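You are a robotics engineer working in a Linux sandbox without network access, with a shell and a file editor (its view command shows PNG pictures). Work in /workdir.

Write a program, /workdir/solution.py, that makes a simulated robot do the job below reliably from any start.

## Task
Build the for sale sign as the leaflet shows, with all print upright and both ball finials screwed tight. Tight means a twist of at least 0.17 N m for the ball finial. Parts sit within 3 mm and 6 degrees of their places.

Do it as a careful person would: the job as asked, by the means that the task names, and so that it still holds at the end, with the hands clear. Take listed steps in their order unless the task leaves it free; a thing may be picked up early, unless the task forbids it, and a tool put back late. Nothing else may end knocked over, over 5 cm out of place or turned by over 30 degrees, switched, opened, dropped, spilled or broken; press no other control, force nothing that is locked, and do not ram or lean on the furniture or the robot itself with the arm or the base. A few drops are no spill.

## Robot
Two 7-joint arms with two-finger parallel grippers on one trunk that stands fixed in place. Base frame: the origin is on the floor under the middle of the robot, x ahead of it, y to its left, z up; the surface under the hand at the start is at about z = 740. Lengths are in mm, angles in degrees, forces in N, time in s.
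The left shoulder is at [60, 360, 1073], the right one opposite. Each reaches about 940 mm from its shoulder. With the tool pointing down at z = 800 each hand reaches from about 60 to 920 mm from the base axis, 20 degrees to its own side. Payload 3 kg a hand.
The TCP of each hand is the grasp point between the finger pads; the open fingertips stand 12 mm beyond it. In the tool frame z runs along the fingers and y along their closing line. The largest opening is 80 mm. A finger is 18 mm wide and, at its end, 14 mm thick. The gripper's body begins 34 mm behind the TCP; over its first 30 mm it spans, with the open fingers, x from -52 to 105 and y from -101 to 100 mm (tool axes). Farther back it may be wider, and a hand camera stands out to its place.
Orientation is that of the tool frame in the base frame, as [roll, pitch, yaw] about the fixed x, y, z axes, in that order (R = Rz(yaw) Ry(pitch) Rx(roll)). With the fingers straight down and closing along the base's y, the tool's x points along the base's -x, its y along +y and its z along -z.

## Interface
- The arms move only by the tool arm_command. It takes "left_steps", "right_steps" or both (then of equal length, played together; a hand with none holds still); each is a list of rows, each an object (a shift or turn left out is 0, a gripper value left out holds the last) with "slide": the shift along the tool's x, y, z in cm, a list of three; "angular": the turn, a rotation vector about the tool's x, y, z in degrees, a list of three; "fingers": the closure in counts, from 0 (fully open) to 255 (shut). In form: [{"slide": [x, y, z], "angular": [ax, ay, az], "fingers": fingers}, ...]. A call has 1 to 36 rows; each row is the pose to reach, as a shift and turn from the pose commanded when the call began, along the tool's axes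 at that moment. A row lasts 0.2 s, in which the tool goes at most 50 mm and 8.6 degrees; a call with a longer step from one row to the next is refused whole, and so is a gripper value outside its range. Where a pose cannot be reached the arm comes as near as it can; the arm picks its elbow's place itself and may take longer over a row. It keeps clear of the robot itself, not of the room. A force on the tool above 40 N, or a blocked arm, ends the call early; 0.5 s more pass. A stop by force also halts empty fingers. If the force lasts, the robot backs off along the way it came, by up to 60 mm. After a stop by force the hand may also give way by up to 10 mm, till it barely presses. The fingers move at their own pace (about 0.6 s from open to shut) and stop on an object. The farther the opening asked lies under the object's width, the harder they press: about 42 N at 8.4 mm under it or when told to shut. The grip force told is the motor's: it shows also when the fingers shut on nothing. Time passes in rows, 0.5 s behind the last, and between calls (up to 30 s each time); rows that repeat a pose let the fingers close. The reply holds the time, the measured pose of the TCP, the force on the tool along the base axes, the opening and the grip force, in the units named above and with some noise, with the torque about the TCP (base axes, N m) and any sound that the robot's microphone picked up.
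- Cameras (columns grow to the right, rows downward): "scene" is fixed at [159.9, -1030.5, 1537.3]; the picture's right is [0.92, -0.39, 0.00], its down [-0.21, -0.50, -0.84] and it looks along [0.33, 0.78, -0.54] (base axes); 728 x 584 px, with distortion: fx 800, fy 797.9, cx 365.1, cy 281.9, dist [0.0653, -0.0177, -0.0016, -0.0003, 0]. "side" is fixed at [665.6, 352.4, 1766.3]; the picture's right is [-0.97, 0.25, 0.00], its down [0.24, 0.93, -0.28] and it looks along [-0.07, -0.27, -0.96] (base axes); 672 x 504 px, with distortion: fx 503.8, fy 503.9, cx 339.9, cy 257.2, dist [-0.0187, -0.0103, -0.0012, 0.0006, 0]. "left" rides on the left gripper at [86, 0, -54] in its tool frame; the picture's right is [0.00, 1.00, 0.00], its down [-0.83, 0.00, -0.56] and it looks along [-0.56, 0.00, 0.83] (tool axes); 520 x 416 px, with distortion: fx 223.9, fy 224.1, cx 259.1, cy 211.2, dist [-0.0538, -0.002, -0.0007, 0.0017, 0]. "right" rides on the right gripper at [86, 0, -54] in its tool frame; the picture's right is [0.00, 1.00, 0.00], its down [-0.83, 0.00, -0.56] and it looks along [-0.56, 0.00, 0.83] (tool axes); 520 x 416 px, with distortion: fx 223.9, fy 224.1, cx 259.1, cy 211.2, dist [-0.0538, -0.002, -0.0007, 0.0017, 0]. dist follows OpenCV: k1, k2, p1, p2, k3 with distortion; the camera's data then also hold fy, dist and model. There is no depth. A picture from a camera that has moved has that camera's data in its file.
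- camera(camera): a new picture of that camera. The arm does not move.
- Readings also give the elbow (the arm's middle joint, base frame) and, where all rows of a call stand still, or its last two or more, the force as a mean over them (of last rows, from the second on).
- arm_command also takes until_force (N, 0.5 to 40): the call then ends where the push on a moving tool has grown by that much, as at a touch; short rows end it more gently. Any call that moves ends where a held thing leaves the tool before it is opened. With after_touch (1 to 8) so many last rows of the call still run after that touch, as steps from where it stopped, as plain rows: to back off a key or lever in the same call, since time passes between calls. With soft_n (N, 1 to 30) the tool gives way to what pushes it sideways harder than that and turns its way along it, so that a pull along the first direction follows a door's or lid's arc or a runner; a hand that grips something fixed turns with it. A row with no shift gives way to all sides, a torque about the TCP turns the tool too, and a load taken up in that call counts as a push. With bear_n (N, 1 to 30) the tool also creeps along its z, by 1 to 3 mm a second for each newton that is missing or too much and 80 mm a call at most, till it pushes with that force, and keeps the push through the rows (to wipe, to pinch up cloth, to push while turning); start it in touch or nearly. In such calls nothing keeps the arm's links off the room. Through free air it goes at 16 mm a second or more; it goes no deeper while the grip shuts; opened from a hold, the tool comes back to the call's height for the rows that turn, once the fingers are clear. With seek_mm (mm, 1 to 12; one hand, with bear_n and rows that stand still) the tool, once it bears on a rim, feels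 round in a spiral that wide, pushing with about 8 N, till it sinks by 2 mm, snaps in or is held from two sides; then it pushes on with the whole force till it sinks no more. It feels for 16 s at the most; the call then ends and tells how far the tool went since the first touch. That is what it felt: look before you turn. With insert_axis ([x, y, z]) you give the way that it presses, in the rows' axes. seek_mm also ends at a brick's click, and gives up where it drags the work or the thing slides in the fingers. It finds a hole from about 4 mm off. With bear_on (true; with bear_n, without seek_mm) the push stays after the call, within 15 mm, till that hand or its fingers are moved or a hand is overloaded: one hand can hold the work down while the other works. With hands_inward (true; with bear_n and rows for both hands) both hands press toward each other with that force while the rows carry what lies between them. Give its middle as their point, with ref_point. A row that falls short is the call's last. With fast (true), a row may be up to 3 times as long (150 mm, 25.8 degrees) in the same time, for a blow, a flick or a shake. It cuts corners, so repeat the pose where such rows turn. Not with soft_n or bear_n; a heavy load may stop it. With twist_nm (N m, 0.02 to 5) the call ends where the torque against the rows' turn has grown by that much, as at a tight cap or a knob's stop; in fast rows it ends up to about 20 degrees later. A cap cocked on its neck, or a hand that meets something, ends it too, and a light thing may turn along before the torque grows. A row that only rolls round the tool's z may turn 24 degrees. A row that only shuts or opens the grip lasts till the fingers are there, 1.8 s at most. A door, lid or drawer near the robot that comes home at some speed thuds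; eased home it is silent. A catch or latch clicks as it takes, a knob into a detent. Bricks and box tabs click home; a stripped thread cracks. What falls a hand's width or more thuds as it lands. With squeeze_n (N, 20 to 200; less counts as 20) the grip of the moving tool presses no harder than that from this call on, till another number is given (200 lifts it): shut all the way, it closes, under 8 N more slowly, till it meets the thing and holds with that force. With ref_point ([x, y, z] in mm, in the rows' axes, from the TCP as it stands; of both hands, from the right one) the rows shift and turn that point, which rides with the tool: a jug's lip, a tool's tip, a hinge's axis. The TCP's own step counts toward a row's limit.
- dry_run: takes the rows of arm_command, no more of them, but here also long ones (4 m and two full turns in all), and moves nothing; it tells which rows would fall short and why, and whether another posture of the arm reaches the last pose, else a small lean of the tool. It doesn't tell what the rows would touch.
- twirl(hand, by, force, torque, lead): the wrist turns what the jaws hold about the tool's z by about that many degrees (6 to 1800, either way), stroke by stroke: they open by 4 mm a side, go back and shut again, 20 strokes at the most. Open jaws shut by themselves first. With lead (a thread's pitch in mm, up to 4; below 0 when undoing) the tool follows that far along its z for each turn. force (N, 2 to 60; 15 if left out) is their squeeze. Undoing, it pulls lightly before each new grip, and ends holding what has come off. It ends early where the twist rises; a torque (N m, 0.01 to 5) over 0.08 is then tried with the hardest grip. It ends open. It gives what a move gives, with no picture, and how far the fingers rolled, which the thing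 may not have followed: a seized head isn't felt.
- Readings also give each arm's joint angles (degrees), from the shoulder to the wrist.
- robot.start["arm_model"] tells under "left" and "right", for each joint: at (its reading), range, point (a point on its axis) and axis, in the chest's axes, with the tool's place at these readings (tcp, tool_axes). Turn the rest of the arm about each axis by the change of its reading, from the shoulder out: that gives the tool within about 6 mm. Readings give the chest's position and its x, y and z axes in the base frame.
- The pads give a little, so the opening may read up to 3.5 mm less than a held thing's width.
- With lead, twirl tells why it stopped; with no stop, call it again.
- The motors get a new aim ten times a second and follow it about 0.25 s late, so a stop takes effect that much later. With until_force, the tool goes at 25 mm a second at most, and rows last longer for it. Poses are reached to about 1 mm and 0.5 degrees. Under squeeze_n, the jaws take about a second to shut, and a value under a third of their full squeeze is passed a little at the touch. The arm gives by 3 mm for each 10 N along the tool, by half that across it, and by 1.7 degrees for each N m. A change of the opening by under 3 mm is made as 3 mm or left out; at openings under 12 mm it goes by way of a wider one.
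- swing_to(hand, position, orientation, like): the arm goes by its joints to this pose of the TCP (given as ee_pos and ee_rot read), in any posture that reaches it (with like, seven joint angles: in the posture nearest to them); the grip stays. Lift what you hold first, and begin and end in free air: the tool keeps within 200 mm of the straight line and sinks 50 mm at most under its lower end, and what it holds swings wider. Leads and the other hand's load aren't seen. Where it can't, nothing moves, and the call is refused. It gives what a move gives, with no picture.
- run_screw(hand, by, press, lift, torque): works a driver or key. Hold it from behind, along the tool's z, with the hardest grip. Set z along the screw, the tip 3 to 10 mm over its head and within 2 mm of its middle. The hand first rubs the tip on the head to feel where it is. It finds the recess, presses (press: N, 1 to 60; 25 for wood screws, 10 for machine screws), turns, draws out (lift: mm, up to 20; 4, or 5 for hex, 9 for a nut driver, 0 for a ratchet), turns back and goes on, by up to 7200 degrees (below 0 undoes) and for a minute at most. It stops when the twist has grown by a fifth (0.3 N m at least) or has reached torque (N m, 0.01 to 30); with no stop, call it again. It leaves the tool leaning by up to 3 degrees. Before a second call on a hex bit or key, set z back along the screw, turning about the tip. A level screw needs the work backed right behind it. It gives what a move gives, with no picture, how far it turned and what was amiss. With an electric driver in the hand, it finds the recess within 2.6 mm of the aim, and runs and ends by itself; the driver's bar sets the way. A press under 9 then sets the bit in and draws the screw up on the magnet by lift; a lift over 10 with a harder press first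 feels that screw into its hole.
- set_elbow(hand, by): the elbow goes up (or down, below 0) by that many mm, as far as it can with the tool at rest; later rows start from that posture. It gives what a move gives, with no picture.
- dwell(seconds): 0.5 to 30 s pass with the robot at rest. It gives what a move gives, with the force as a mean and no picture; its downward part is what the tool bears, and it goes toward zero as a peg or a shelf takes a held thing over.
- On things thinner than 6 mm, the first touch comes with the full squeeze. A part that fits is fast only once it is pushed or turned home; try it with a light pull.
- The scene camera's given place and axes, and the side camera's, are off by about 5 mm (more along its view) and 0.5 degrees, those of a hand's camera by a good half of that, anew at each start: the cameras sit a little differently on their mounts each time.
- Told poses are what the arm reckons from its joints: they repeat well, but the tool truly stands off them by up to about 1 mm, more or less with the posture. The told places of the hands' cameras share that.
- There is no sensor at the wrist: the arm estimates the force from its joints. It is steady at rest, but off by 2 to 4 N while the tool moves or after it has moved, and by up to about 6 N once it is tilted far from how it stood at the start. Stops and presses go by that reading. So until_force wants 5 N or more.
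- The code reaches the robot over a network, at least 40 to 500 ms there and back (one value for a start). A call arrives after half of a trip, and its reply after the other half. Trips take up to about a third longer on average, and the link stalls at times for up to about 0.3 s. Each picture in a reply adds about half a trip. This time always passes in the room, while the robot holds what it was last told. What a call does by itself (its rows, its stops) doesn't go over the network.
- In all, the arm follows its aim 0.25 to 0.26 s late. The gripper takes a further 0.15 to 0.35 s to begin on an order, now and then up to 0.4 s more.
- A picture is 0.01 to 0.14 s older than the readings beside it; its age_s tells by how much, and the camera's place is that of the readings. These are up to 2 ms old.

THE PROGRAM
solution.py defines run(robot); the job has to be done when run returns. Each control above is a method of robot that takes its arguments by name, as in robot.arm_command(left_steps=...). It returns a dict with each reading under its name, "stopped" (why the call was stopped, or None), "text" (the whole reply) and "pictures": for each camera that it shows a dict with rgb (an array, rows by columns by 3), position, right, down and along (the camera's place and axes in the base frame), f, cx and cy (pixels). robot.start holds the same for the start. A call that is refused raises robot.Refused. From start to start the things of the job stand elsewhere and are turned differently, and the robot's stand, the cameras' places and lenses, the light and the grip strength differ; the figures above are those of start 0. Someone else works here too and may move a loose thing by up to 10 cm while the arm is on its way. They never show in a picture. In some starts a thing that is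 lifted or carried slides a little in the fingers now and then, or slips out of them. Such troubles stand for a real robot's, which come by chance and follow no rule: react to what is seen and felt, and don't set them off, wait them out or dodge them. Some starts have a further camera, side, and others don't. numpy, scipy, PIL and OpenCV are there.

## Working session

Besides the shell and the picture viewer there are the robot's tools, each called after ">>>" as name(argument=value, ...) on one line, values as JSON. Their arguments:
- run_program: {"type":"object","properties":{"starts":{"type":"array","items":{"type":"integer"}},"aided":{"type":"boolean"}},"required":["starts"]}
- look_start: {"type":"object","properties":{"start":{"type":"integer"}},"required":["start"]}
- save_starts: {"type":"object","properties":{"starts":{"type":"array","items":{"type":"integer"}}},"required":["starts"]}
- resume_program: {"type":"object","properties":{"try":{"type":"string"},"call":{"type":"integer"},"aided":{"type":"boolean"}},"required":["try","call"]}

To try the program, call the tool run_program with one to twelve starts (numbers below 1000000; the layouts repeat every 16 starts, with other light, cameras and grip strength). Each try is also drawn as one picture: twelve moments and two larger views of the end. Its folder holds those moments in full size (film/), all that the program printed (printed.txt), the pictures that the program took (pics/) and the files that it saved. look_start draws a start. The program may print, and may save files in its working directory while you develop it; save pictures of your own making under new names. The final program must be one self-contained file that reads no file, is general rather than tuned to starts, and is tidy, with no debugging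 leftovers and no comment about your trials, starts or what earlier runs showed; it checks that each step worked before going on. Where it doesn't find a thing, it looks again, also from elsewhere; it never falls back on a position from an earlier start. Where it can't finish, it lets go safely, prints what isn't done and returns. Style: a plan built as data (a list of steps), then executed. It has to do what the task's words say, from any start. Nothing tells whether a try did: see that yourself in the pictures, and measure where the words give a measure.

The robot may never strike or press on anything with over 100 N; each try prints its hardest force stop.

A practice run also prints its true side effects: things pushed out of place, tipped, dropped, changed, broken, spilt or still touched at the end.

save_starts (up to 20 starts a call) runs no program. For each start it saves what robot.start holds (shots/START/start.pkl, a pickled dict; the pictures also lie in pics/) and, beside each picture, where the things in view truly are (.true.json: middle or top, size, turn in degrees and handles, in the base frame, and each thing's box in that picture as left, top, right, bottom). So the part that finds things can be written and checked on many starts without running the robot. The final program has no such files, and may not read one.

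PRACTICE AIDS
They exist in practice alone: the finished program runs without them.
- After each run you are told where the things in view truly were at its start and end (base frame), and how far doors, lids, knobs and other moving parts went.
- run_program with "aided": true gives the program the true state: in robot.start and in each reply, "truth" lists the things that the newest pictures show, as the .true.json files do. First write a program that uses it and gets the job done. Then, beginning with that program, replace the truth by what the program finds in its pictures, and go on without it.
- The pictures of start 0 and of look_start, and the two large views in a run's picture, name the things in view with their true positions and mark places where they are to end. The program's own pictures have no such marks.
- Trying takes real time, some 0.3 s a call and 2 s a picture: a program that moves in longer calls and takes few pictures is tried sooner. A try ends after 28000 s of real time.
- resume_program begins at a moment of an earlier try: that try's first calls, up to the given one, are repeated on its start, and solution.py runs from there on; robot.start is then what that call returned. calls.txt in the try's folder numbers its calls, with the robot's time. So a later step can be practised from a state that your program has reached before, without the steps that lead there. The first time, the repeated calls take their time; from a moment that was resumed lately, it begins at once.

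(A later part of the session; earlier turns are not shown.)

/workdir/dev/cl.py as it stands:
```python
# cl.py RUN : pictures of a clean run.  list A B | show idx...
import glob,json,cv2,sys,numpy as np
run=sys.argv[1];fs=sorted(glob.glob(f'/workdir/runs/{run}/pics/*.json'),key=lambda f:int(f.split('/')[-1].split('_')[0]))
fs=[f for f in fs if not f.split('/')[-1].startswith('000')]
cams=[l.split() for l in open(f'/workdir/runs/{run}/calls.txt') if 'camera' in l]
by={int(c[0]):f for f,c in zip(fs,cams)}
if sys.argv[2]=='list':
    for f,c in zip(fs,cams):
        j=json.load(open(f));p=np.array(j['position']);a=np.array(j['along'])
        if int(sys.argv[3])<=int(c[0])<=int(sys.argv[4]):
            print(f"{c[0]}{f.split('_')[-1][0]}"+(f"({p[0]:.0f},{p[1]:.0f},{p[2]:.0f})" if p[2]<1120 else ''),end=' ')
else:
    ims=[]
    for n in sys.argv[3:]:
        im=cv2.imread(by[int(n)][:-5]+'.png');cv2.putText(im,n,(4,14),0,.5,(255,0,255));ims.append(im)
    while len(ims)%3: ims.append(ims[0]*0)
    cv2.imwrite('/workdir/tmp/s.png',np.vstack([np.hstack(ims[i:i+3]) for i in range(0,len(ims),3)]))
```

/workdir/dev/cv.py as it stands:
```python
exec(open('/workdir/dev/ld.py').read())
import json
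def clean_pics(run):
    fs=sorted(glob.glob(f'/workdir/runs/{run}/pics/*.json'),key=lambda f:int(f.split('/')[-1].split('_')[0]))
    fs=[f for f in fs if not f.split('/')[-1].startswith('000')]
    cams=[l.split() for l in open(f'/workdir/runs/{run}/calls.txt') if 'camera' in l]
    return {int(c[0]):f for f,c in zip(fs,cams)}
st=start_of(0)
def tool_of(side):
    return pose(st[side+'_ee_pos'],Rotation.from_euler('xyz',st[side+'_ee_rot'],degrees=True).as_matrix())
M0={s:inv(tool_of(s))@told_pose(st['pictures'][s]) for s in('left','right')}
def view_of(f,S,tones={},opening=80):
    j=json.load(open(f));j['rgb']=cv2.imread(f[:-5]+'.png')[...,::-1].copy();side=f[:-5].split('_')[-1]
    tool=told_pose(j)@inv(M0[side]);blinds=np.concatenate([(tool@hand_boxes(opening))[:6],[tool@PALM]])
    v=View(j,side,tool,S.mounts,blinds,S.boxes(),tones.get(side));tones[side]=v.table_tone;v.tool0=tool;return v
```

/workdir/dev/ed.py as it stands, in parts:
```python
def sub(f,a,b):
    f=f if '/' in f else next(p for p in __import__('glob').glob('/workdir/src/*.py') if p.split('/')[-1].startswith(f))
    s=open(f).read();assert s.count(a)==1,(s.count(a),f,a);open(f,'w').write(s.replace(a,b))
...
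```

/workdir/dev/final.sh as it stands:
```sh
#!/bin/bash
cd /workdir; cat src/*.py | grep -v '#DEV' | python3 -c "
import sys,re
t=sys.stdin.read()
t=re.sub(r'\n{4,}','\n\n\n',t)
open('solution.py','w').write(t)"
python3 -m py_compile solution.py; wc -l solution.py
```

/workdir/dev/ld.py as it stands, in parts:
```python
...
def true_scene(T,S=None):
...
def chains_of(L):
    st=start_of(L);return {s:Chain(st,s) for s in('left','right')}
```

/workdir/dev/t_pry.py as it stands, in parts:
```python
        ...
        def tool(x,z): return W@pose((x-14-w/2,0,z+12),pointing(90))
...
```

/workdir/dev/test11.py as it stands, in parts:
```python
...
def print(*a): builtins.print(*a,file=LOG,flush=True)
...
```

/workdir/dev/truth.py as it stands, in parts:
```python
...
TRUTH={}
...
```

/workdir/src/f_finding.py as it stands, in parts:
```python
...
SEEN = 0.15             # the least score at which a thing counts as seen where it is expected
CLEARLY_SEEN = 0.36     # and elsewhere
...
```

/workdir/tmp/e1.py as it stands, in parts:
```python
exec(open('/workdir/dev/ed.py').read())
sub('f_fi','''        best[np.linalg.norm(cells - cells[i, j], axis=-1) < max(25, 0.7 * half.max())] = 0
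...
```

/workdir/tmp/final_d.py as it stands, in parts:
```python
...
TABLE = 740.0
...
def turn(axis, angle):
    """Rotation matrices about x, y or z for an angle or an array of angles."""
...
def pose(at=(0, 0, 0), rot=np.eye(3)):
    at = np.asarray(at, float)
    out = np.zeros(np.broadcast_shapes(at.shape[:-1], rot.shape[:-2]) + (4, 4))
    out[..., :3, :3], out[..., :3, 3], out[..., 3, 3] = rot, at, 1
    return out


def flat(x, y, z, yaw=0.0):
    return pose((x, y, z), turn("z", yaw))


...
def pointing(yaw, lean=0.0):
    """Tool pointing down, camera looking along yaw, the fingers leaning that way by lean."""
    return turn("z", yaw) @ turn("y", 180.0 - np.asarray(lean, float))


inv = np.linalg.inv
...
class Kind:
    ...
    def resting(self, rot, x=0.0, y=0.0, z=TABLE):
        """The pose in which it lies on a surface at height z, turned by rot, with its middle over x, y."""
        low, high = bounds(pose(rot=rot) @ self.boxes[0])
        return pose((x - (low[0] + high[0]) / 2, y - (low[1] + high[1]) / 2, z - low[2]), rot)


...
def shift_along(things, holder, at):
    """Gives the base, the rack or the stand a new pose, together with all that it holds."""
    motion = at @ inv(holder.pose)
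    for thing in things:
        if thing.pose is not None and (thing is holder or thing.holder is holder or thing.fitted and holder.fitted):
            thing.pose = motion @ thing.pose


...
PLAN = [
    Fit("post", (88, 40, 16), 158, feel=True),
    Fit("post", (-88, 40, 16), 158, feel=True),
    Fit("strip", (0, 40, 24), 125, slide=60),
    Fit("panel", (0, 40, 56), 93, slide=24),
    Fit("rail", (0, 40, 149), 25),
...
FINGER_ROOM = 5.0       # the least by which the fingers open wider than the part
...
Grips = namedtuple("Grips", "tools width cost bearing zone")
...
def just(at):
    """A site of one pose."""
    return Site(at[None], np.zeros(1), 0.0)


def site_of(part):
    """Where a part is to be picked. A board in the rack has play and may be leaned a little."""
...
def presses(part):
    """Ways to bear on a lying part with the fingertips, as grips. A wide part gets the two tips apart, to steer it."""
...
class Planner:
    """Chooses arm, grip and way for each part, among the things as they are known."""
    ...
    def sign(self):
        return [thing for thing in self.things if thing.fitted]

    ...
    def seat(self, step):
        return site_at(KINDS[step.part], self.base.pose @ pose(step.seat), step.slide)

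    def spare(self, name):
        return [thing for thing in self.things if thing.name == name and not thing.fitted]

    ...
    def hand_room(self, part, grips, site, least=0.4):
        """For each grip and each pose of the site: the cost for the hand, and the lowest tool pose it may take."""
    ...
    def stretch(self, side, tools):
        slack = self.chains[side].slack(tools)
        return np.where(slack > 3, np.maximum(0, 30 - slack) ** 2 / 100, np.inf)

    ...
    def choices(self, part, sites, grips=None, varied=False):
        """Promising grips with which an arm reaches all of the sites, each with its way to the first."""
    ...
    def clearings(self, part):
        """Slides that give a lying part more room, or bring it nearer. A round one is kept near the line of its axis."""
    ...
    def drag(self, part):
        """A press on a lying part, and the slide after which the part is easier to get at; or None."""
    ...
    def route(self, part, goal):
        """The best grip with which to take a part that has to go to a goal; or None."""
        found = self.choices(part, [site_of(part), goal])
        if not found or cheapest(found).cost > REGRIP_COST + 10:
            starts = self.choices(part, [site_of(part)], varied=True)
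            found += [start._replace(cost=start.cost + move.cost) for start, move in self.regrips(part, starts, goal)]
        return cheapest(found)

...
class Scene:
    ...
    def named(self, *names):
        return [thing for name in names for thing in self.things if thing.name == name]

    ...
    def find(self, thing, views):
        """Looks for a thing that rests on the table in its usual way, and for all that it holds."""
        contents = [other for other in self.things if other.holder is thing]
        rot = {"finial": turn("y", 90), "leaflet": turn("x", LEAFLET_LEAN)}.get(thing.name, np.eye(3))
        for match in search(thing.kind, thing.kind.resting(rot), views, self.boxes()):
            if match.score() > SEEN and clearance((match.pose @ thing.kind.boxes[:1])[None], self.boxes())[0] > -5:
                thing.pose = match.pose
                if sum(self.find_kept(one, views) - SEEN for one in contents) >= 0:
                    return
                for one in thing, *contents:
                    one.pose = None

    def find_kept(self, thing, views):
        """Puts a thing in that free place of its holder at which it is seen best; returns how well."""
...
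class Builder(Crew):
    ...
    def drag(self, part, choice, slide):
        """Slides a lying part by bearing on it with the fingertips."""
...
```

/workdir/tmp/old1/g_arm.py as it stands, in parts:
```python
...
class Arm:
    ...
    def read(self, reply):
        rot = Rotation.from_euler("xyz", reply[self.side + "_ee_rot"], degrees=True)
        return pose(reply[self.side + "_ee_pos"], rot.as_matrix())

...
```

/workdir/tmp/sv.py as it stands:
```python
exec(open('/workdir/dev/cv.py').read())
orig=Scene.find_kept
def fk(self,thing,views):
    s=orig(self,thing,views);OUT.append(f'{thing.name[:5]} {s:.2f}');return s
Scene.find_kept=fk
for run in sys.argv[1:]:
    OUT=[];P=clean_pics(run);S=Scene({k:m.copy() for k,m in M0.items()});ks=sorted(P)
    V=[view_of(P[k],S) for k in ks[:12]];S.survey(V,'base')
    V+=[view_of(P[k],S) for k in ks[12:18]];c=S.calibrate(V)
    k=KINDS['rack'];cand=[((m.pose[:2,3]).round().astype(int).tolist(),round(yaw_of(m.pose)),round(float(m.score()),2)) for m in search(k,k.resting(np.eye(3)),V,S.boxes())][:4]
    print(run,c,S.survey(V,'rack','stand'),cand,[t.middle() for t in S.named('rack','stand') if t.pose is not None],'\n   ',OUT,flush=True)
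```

```bash
cd /workdir && cat > tmp/e2.py <<'E'
exec(open('/workdir/dev/ed.py').read())
sub('f_sc','''                if sum(self.find_kept(one, views) - SEEN for one in contents) >= 0:
''','''                if not contents or np.median([self.find_kept(one, views) for one in contents]) > CLEARLY_SEEN:
''')
E
python3 tmp/e2.py; cat tmp/sv1.txt | tail -2; cat > tmp/r234.py <<'E'
exec(open('/workdir/dev/ld.py').read())
S=true_scene(TRUTH[10]);P=Planner(chains_of(10),S.things)
shift_along(S.things,S.base,flat(651,-93,TABLE,-119.4))
for step in PLAN[:12]:
    if isinstance(step,Screw): p.pose,p.steps=S.base.pose@pose(step.seat),p.steps+(step,);continue
    p=P.spare(step.part)[0];p.pose,p.fitted,p.steps,p.holder=S.base.pose@pose(step.seat),True,(step,),None
t=S.named('green tile')[0];seat=P.seat(PLAN[12]);t.holder=None
def tilt(T): return int(np.degrees(np.arccos(np.clip(-T[2,2],-1,1))))
if __name__=='__main__':
  for yaw in(104,194):
    t.pose=t.kind.resting(turn('z',yaw)@turn('x',90),804,-36);t0=time.time()
    st=P.choices(t,[site_of(t)]);print(yaw,'starts',len(st),[(round(c.cost),c.side,tilt(c.reach.tool)) for c in sorted(st,key=lambda c:c.cost)[:4]])
    pr=P.choices(t,[just(t.pose)],presses(t));print('presses',len(pr),[(round(c.cost),c.side,tilt(c.reach.tool),c.reach.tool[:3,2].round(2).tolist()) for c in sorted(pr,key=lambda c:c.cost)[:6]])
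    c=P.route(t,seat);d=None if c else P.drag(t);print(c and round(c.cost),d and (round(d[0].cost),d[0].side,tilt(d[0].reach.tool),d[1]),time.time()-t0)
    cl=sorted(P.clearings(t),key=lambda s:s.cost+np.linalg.norm(s.shift)/40);print([(round(s.cost),s.shift.round()[:2].tolist()) for s in cl[:12]],sum(s.cost<-3 for s in cl))
E
python3 tmp/r234.py; python3 dev/cl.py 065_start234 list 690 770; python3 dev/cl.py 065_start234 show 799 803 807; grep -n "def slack" -A14 src/b_kin.py
```

```text
065_start231 True [] [([726, 231], 95, 0.61), ([726, 231], 95, 0.61), ([707, 247], 5, 0.5), ([644, 224], 95, 0.36)] [array([726.2, 230.9, 750. ]), array([ 764.9, -450.1,  754. ])] 
    ['strip 0.91', 'panel 0.65', 'plate 0.91', 'orang 0.89', 'teal  0.73', 'green 0.79', 'post 0.85', 'post 0.84', 'pen 0.65']
104 starts 0 []
presses 0 []
None None 6.858197450637817
[(-57, [-217.0, 125.0]), (-57, [-241.0, 65.0]), (-57, [-233.0, 233.0]), (-57, [-286.0, 165.0]), (-57, [-319.0, 85.0]), (-57, [-330.0, 0.0]), (-57, [-319.0, -85.0]), (-50, [-250.0, 0.0]), (-39, [-177.0, 177.0]), (-34, [-134.0, 134.0]), (-31, [-165.0, 95.0]), (-32, [-125.0, 217.0])] 120
194 starts 0 []
presses 0 []
None None 6.814580678939819
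[(-57, [-217.0, 125.0]), (-57, [-241.0, 65.0]), (-57, [-233.0, 233.0]), (-57, [-286.0, 165.0]), (-57, [-319.0, 85.0]), (-57, [-330.0, 0.0]), (-56, [-319.0, -85.0]), (-50, [-250.0, 0.0]), (-40, [-177.0, 177.0]), (-34, [-134.0, 134.0]), (-31, [-165.0, 95.0]), (-32, [-125.0, 217.0])] 121
691r 693r 695r 697r 699r 703l 705l 707l 709l 711l 713l 717r(872,-154,872) 721r(719,-183,902) 725r(833,73,1010) 730r 732r 734r 736r 738r 740r 744l 746l 748l 750l 752l 754l 758r(872,-154,872) 762r(719,-183,902) 766r(689,30,934) 39:    def slack(self, tools):
40-        """How many mm of stretch the arm has to spare at these tool poses."""
41-        way = tools[..., :3, 3] - WRIST[2] * tools[..., :3, 2] - self.shoulder
42-        along = (way * tools[..., :3, 2]).sum(-1)
43-        across = np.sqrt(np.maximum((way * way).sum(-1) - along ** 2, 0)) + WRIST[0]
44-        return np.linalg.norm(UPPER_ARM) + np.linalg.norm(FOREARM) - np.hypot(along, across)
45-
46-    def solve(self, tools, near=None):
47-        """The easiest posture for each tool pose and its strain (inf where there is none)."""
48-        rolls = np.arange(self.low[6] + 4, self.high[6] - 3, 3.0)
49-        back = turn("z", -rolls * self.sign[6])
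50-        offset = np.einsum("nij,kj->nki", tools[:, :3, :3], back @ WRIST)
51-        way = tools[:, None, :3, 3] - offset - self.shoulder
52-        a, b = np.linalg.norm(UPPER_ARM), np.linalg.norm(FOREARM)
53-        bend = ((way * way).sum(-1) - a * a - b * b) / (2 * a * b)
```

View /workdir/tmp/s.png

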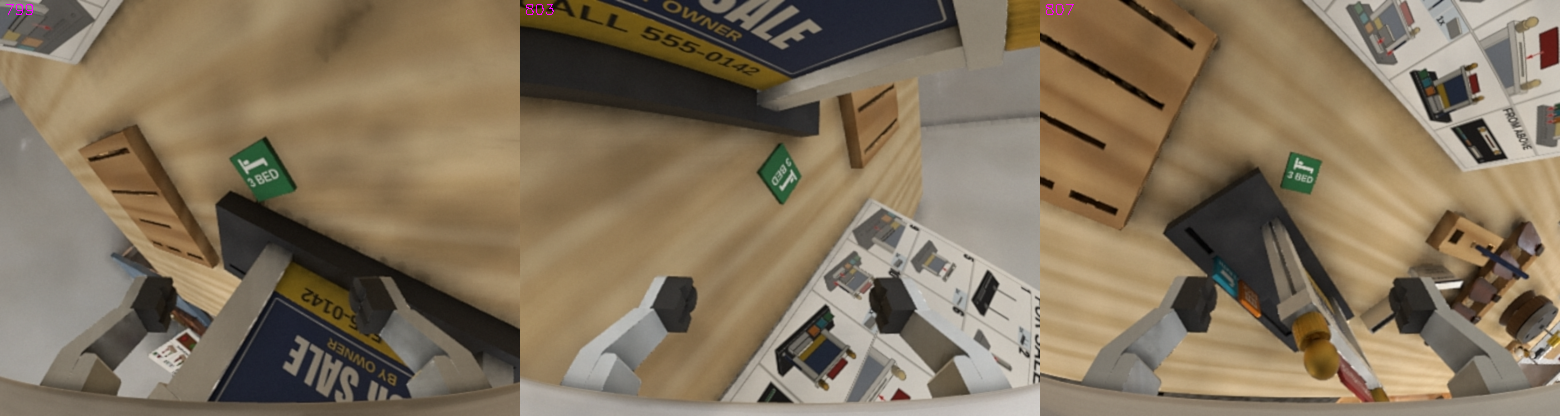

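```bash
cd /workdir && grep -n "def pointing" -A6 src/*.py; grep -n "def hand_boxes" -A22 src/c_parts.py; cat > tmp/r234b.py <<'E'
__name__='x';exec(open('/workdir/tmp/r234.py').read())
t.pose=t.kind.resting(turn('z',104)@turn('x',90),804,-36)
yaws,leans,rolls=np.array(list(itertools.product(range(0,360,10),range(0,66,8),range(0,360,20)))).T
rots=pointing(yaws,leans)@turn('z',rolls)
corner=np.c_[-9*np.sign(rots[:,2,0].round(3)),-8*np.sign(rots[:,2,1].round(3)),np.full(len(rots),12)]
for off in((0,0),(12,0),(0,12),(0,-12),(10,10),(10,-10)):
    tools=pose(np.array([804+off[0],-36+off[1],746.2])-np.einsum('nij,nj->ni',rots,corner),rots)
    g=Grips(inv(t.pose)@tools,np.full(len(tools),-FINGER_ROOM),np.zeros(len(tools)),np.arange(len(tools)),np.zeros(len(tools)))
    t0=time.time();cost,_=P.hand_room(t,g,just(t.pose));ok=np.isfinite(cost[:,0])
    print(off,'hand ok',ok.sum(),{s:int((ok&np.isfinite(P.stretch(s,tools))).sum()) for s in P.chains})
    pr=P.choices(t,[just(t.pose)],g);print('  presses',len(pr),[(round(c.cost),c.side,tilt(c.reach.tool),c.reach.tool[:3,2].round(2).tolist(),round(c.reach.tool[2,1],2)) for c in sorted(pr,key=lambda c:c.cost)[:4]],round(time.time()-t0))
E
python3 tmp/r234b.py
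```

```text
src/a_head.py:103:def pointing(yaw, lean=0.0):
src/a_head.py-104-    """Tool pointing down, camera looking along yaw, the fingers leaning that way by lean."""
src/a_head.py-105-    return turn("z", yaw) @ turn("y", 180.0 - np.asarray(lean, float))
src/a_head.py-106-
src/a_head.py-107-
src/a_head.py-108-inv = np.linalg.inv
src/a_head.py-109-
84:def hand_boxes(opening, travel=0.0):
85-    """The hand at one opening or at each of an array of openings. Each finger also takes up its `travel` inward."""
86-    shift = np.multiply.outer(opening, (0, 0.5, 0))
87-    finger = pose(shift)[..., None, :, :] @ (FINGER + travel / 2 * np.outer((0, 1, 0, 0), (0, 1, 0, -1)))
88-    body = np.broadcast_to(HAND, np.shape(opening) + HAND.shape)
89-    return np.concatenate([finger, flat(0, 0, 0, 180) @ finger, body], -3)
90-
91-
92-def link_balls(chain, joints):
93-    """The forearm and the wrist in each of an array of postures: the balls' middles and their radii."""
94-    _, fore, wrist, _ = chain.frames(joints)
95-    middles = [(balls[:, :3] * (1, chain.sign[0], 1)) @ link[:, :3, :3].swapaxes(1, 2) + link[:, None, :3, 3]
96-               for link, balls in ((fore, FOREARM_BALLS), (wrist, WRIST_BALLS))]
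97-    return np.concatenate(middles, 1), np.r_[FOREARM_BALLS[:, 3], WRIST_BALLS[:, 3]]
98-
99-
100-def link_boxes(chain, joints):
101-    """The forearm and the wrist in one posture, as a box round each ball."""
102-    middles, radii = link_balls(chain, joints[None])
103-    return pose(middles[0], 0.85 * radii[:, None, None] * np.eye(3))
104-
105-
106-def link_clearance(chain, joints, obstacles, enough=30.0):
(0, 0) hand ok 587 {'left': 0, 'right': 13}
  presses 0 [] 0
(12, 0) hand ok 1044 {'left': 0, 'right': 24}
  presses 0 [] 0
(0, 12) hand ok 700 {'left': 1, 'right': 4}
  presses 0 [] 0
(0, -12) hand ok 626 {'left': 0, 'right': 36}
  presses 0 [] 0
(10, 10) hand ok 1055 {'left': 0, 'right': 14}
  presses 0 [] 0
(10, -10) hand ok 921 {'left': 0, 'right': 31}
  presses 0 [] 0
```

```bash
cd /workdir && for d in runs/06[45]_* runs/05[57]_*; do echo $d $(stat -c %y $d/solution.py | cut -c12-19) $(ls -t --time-style=+%T -l $d/pics | sed -n '2p;$p' | awk '{print $6}' | tr '\n' ' ') $(stat -c %y $d/calls.txt | cut -c12-19) $(wc -l < $d/calls.txt); done
```

```text
runs/064_start222 04:06:30 00:00:00 00:00:00 00:00:00 844
runs/064_start223 04:06:54 00:00:00 00:00:00 00:00:00 1168
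runs/064_start224 04:06:30 00:00:00 00:00:00 00:00:00 784
runs/064_start225 04:06:30 00:00:00 00:00:00 00:00:00 901
runs/064_start226 04:06:29 00:00:00 00:00:00 00:00:00 818
runs/064_start227 04:06:55 00:00:00 00:00:00 00:00:00 805
runs/064_start228 04:06:55 00:00:00 00:00:00 00:00:00 728
runs/065_start229 05:22:57 00:00:00 00:00:00 00:00:00 1175
runs/065_start230 05:22:48 00:00:00 00:00:00 00:00:00 1010
runs/065_start231 05:22:23 00:00:00 00:00:00 00:00:00 803
runs/065_start232 05:22:25 00:00:00 00:00:00 00:00:00 884
runs/065_start233 05:22:24 00:00:00 00:00:00 00:00:00 768
runs/065_start234 05:22:24 00:00:00 00:00:00 00:00:00 1219
runs/065_start235 05:22:57 00:00:00 00:00:00 00:00:00 965
runs/055_start178 20:10:26 00:00:00 00:00:00 00:00:00 848
runs/055_start181 20:10:37 00:00:00 00:00:00 00:00:00 1175
runs/055_start182 20:10:25 00:00:00 00:00:00 00:00:00 1182
runs/055_start186 20:10:37 00:00:00 00:00:00 00:00:00 961
runs/055_start188 20:10:35 00:00:00 00:00:00 00:00:00 806
runs/055_start189 20:10:26 00:00:00 00:00:00 00:00:00 1064
runs/055_start190 20:10:26 00:00:00 00:00:00 00:00:00 744
runs/057_start192 22:17:17 00:00:00 00:00:00 00:00:00 716
runs/057_start193 22:17:30 00:00:00 00:00:00 00:00:00 816
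runs/057_start195 22:17:18 00:00:00 00:00:00 00:00:00 711
runs/057_start199 22:17:28 00:00:00 00:00:00 00:00:00 842
runs/057_start201 22:17:19 00:00:00 00:00:00 00:00:00 799
runs/057_start203 22:17:19 00:00:00 00:00:00 00:00:00 719
runs/057_start207 22:17:29 00:00:00 00:00:00 00:00:00 808
```

```bash
cd /workdir && for b in $(ls runs | cut -c1-3 | uniq -c | awk '$1>7{print $2}'); do echo $b $(for d in runs/${b}_*; do stat -c %y $d/solution.py | cut -c12-16; done | sort | tr '\n' ' '); done; for b in $(ls runs | cut -c1-3 | uniq | tail -22); do echo $b $(ls -d runs/${b}_* | wc -l) $(stat -c %y runs/${b}_*/solution.py | cut -c12-16 | sort | head -1) $(stat -c %y runs/${b}_* | cut -c12-16 | sort | tr '\n' ' '); done
```

```text
007 21:23 21:23 21:23 21:23 21:23 21:23 21:23 21:23
012 22:36 22:36 22:36 22:36 22:37 22:37 22:37 22:37 22:37
017 02:15 02:15 02:15 02:15 02:15 02:15 02:16 02:16
044 1 09:20 09:23
045 1 09:23 09:26
046 1 09:47 09:48
047 6 09:50 10:25 10:27 10:31 10:35 10:43 10:48
048 7 11:50 12:41 12:43 12:44 12:46 12:52 12:55 12:59
049 7 13:20 13:52 14:04 14:16 14:24 14:33 15:06 15:50
050 1 16:28 16:29
051 1 16:30 16:39
052 1 16:39 17:04
053 6 17:35 17:50 17:57 17:57 18:06 18:06 18:10
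054 7 18:24 19:03 19:09 19:09 19:10 19:12 19:17 19:44
055 7 20:10 20:47 20:52 20:53 21:02 21:03 21:06 21:08
056 1 21:13 22:02
057 7 22:17 22:57 22:57 23:01 23:01 23:02 23:02 23:03
058 1 23:06 23:44
059 1 23:46 00:27
060 7 00:28 00:58 01:16 01:17 01:17 01:24 01:26 01:32
061 7 01:34 02:20 02:26 02:32 02:32 02:33 02:34 02:58
062 1 03:01 03:38
063 1 03:39 03:42
064 7 04:06 04:57 05:01 05:01 05:02 05:03 05:07 05:20
065 7 05:22 06:03 06:11 06:12 06:12 06:20 06:24 06:32
```

```bash
cd /workdir && dev/final.sh; cp solution.py tmp/final_e.py; diff tmp/final_d.py solution.py; python3 -c "import solution" && sed -i 's/S.survey(V,.rack.,.stand.)/S.survey(V,"rack","stand",*LOOSE)/' tmp/sv.py && (python3 tmp/sv.py 065_start232 > tmp/sv1.txt 2>&1 & python3 tmp/sv.py 065_start235; wait; cat tmp/sv1.txt)
```

```text
2804 solution.py
1510,1513c1510,1517
<         best[np.linalg.norm(cells - cells[i, j], axis=-1) < max(25, 0.7 * half.max())] = 0
<         yaw = yaws[np.argmax([response[i, j] for response in responses])]
<         for flip in (0,) if len(kind.turns) > 1 and rest[2, 2] > 0.9 else (0, 180):
<             at = flat(*cells[i, j, :2], 0, yaw + flip) @ moved(rest, -(low + high) / 2 * (1, 1, 0))
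---
>         near = np.linalg.norm(cells - cells[i, j], axis=-1) < max(25, 0.7 * half.max())
>         best[near] = 0
>         peaks = [(np.argmax([response[i, j] for response in responses]), cells[i, j])]
>         if half.min() > 0.8 * half.max():       # nearly square: it may as well lie crosswise
>             crosswise = (peaks[0][0] + len(yaws) // 2) % len(yaws)
>             peaks.append((crosswise, cells[near][responses[crosswise][near].argmax()]))
>         for (k, spot), flip in itertools.product(peaks, (0,) if len(kind.turns) > 1 and rest[2, 2] > 0.9 else (0, 180)):
>             at = flat(*spot[:2], 0, yaws[k] + flip) @ moved(rest, -(low + high) / 2 * (1, 1, 0))
1760c1764
<                 if sum(self.find_kept(one, views) - SEEN for one in contents) >= 0:
---
>                 if not contents or np.median([self.find_kept(one, views) for one in contents]) > CLEARLY_SEEN:
065_start235 True [] [([531, 192], 79, 0.59), ([531, 192], 79, 0.59), ([449, 207], 79, 0.38), ([518, 212], 169, 0.34)] [array([531.4, 191.8, 750. ]), array([ 761.9, -377.6,  754. ])] 
    ['strip 0.80', 'panel 0.66', 'plate 0.91', 'orang 0.80', 'teal  0.72', 'green 0.79', 'post 0.81', 'post 0.80', 'pen 0.67']
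065_start232 True [] [([689, 387], 93, 0.63), ([689, 387], 93, 0.63), ([670, 404], 3, 0.47), ([670, 404], 3, 0.47)] [array([688.8, 387.2, 750. ]), array([ 814.6, -259.6,  754. ])] 
    ['strip 0.86', 'panel 0.45', 'plate 0.85', 'orang 0.83', 'teal  0.64', 'green 0.69', 'post 0.68', 'post 0.62', 'pen 0.46']
```

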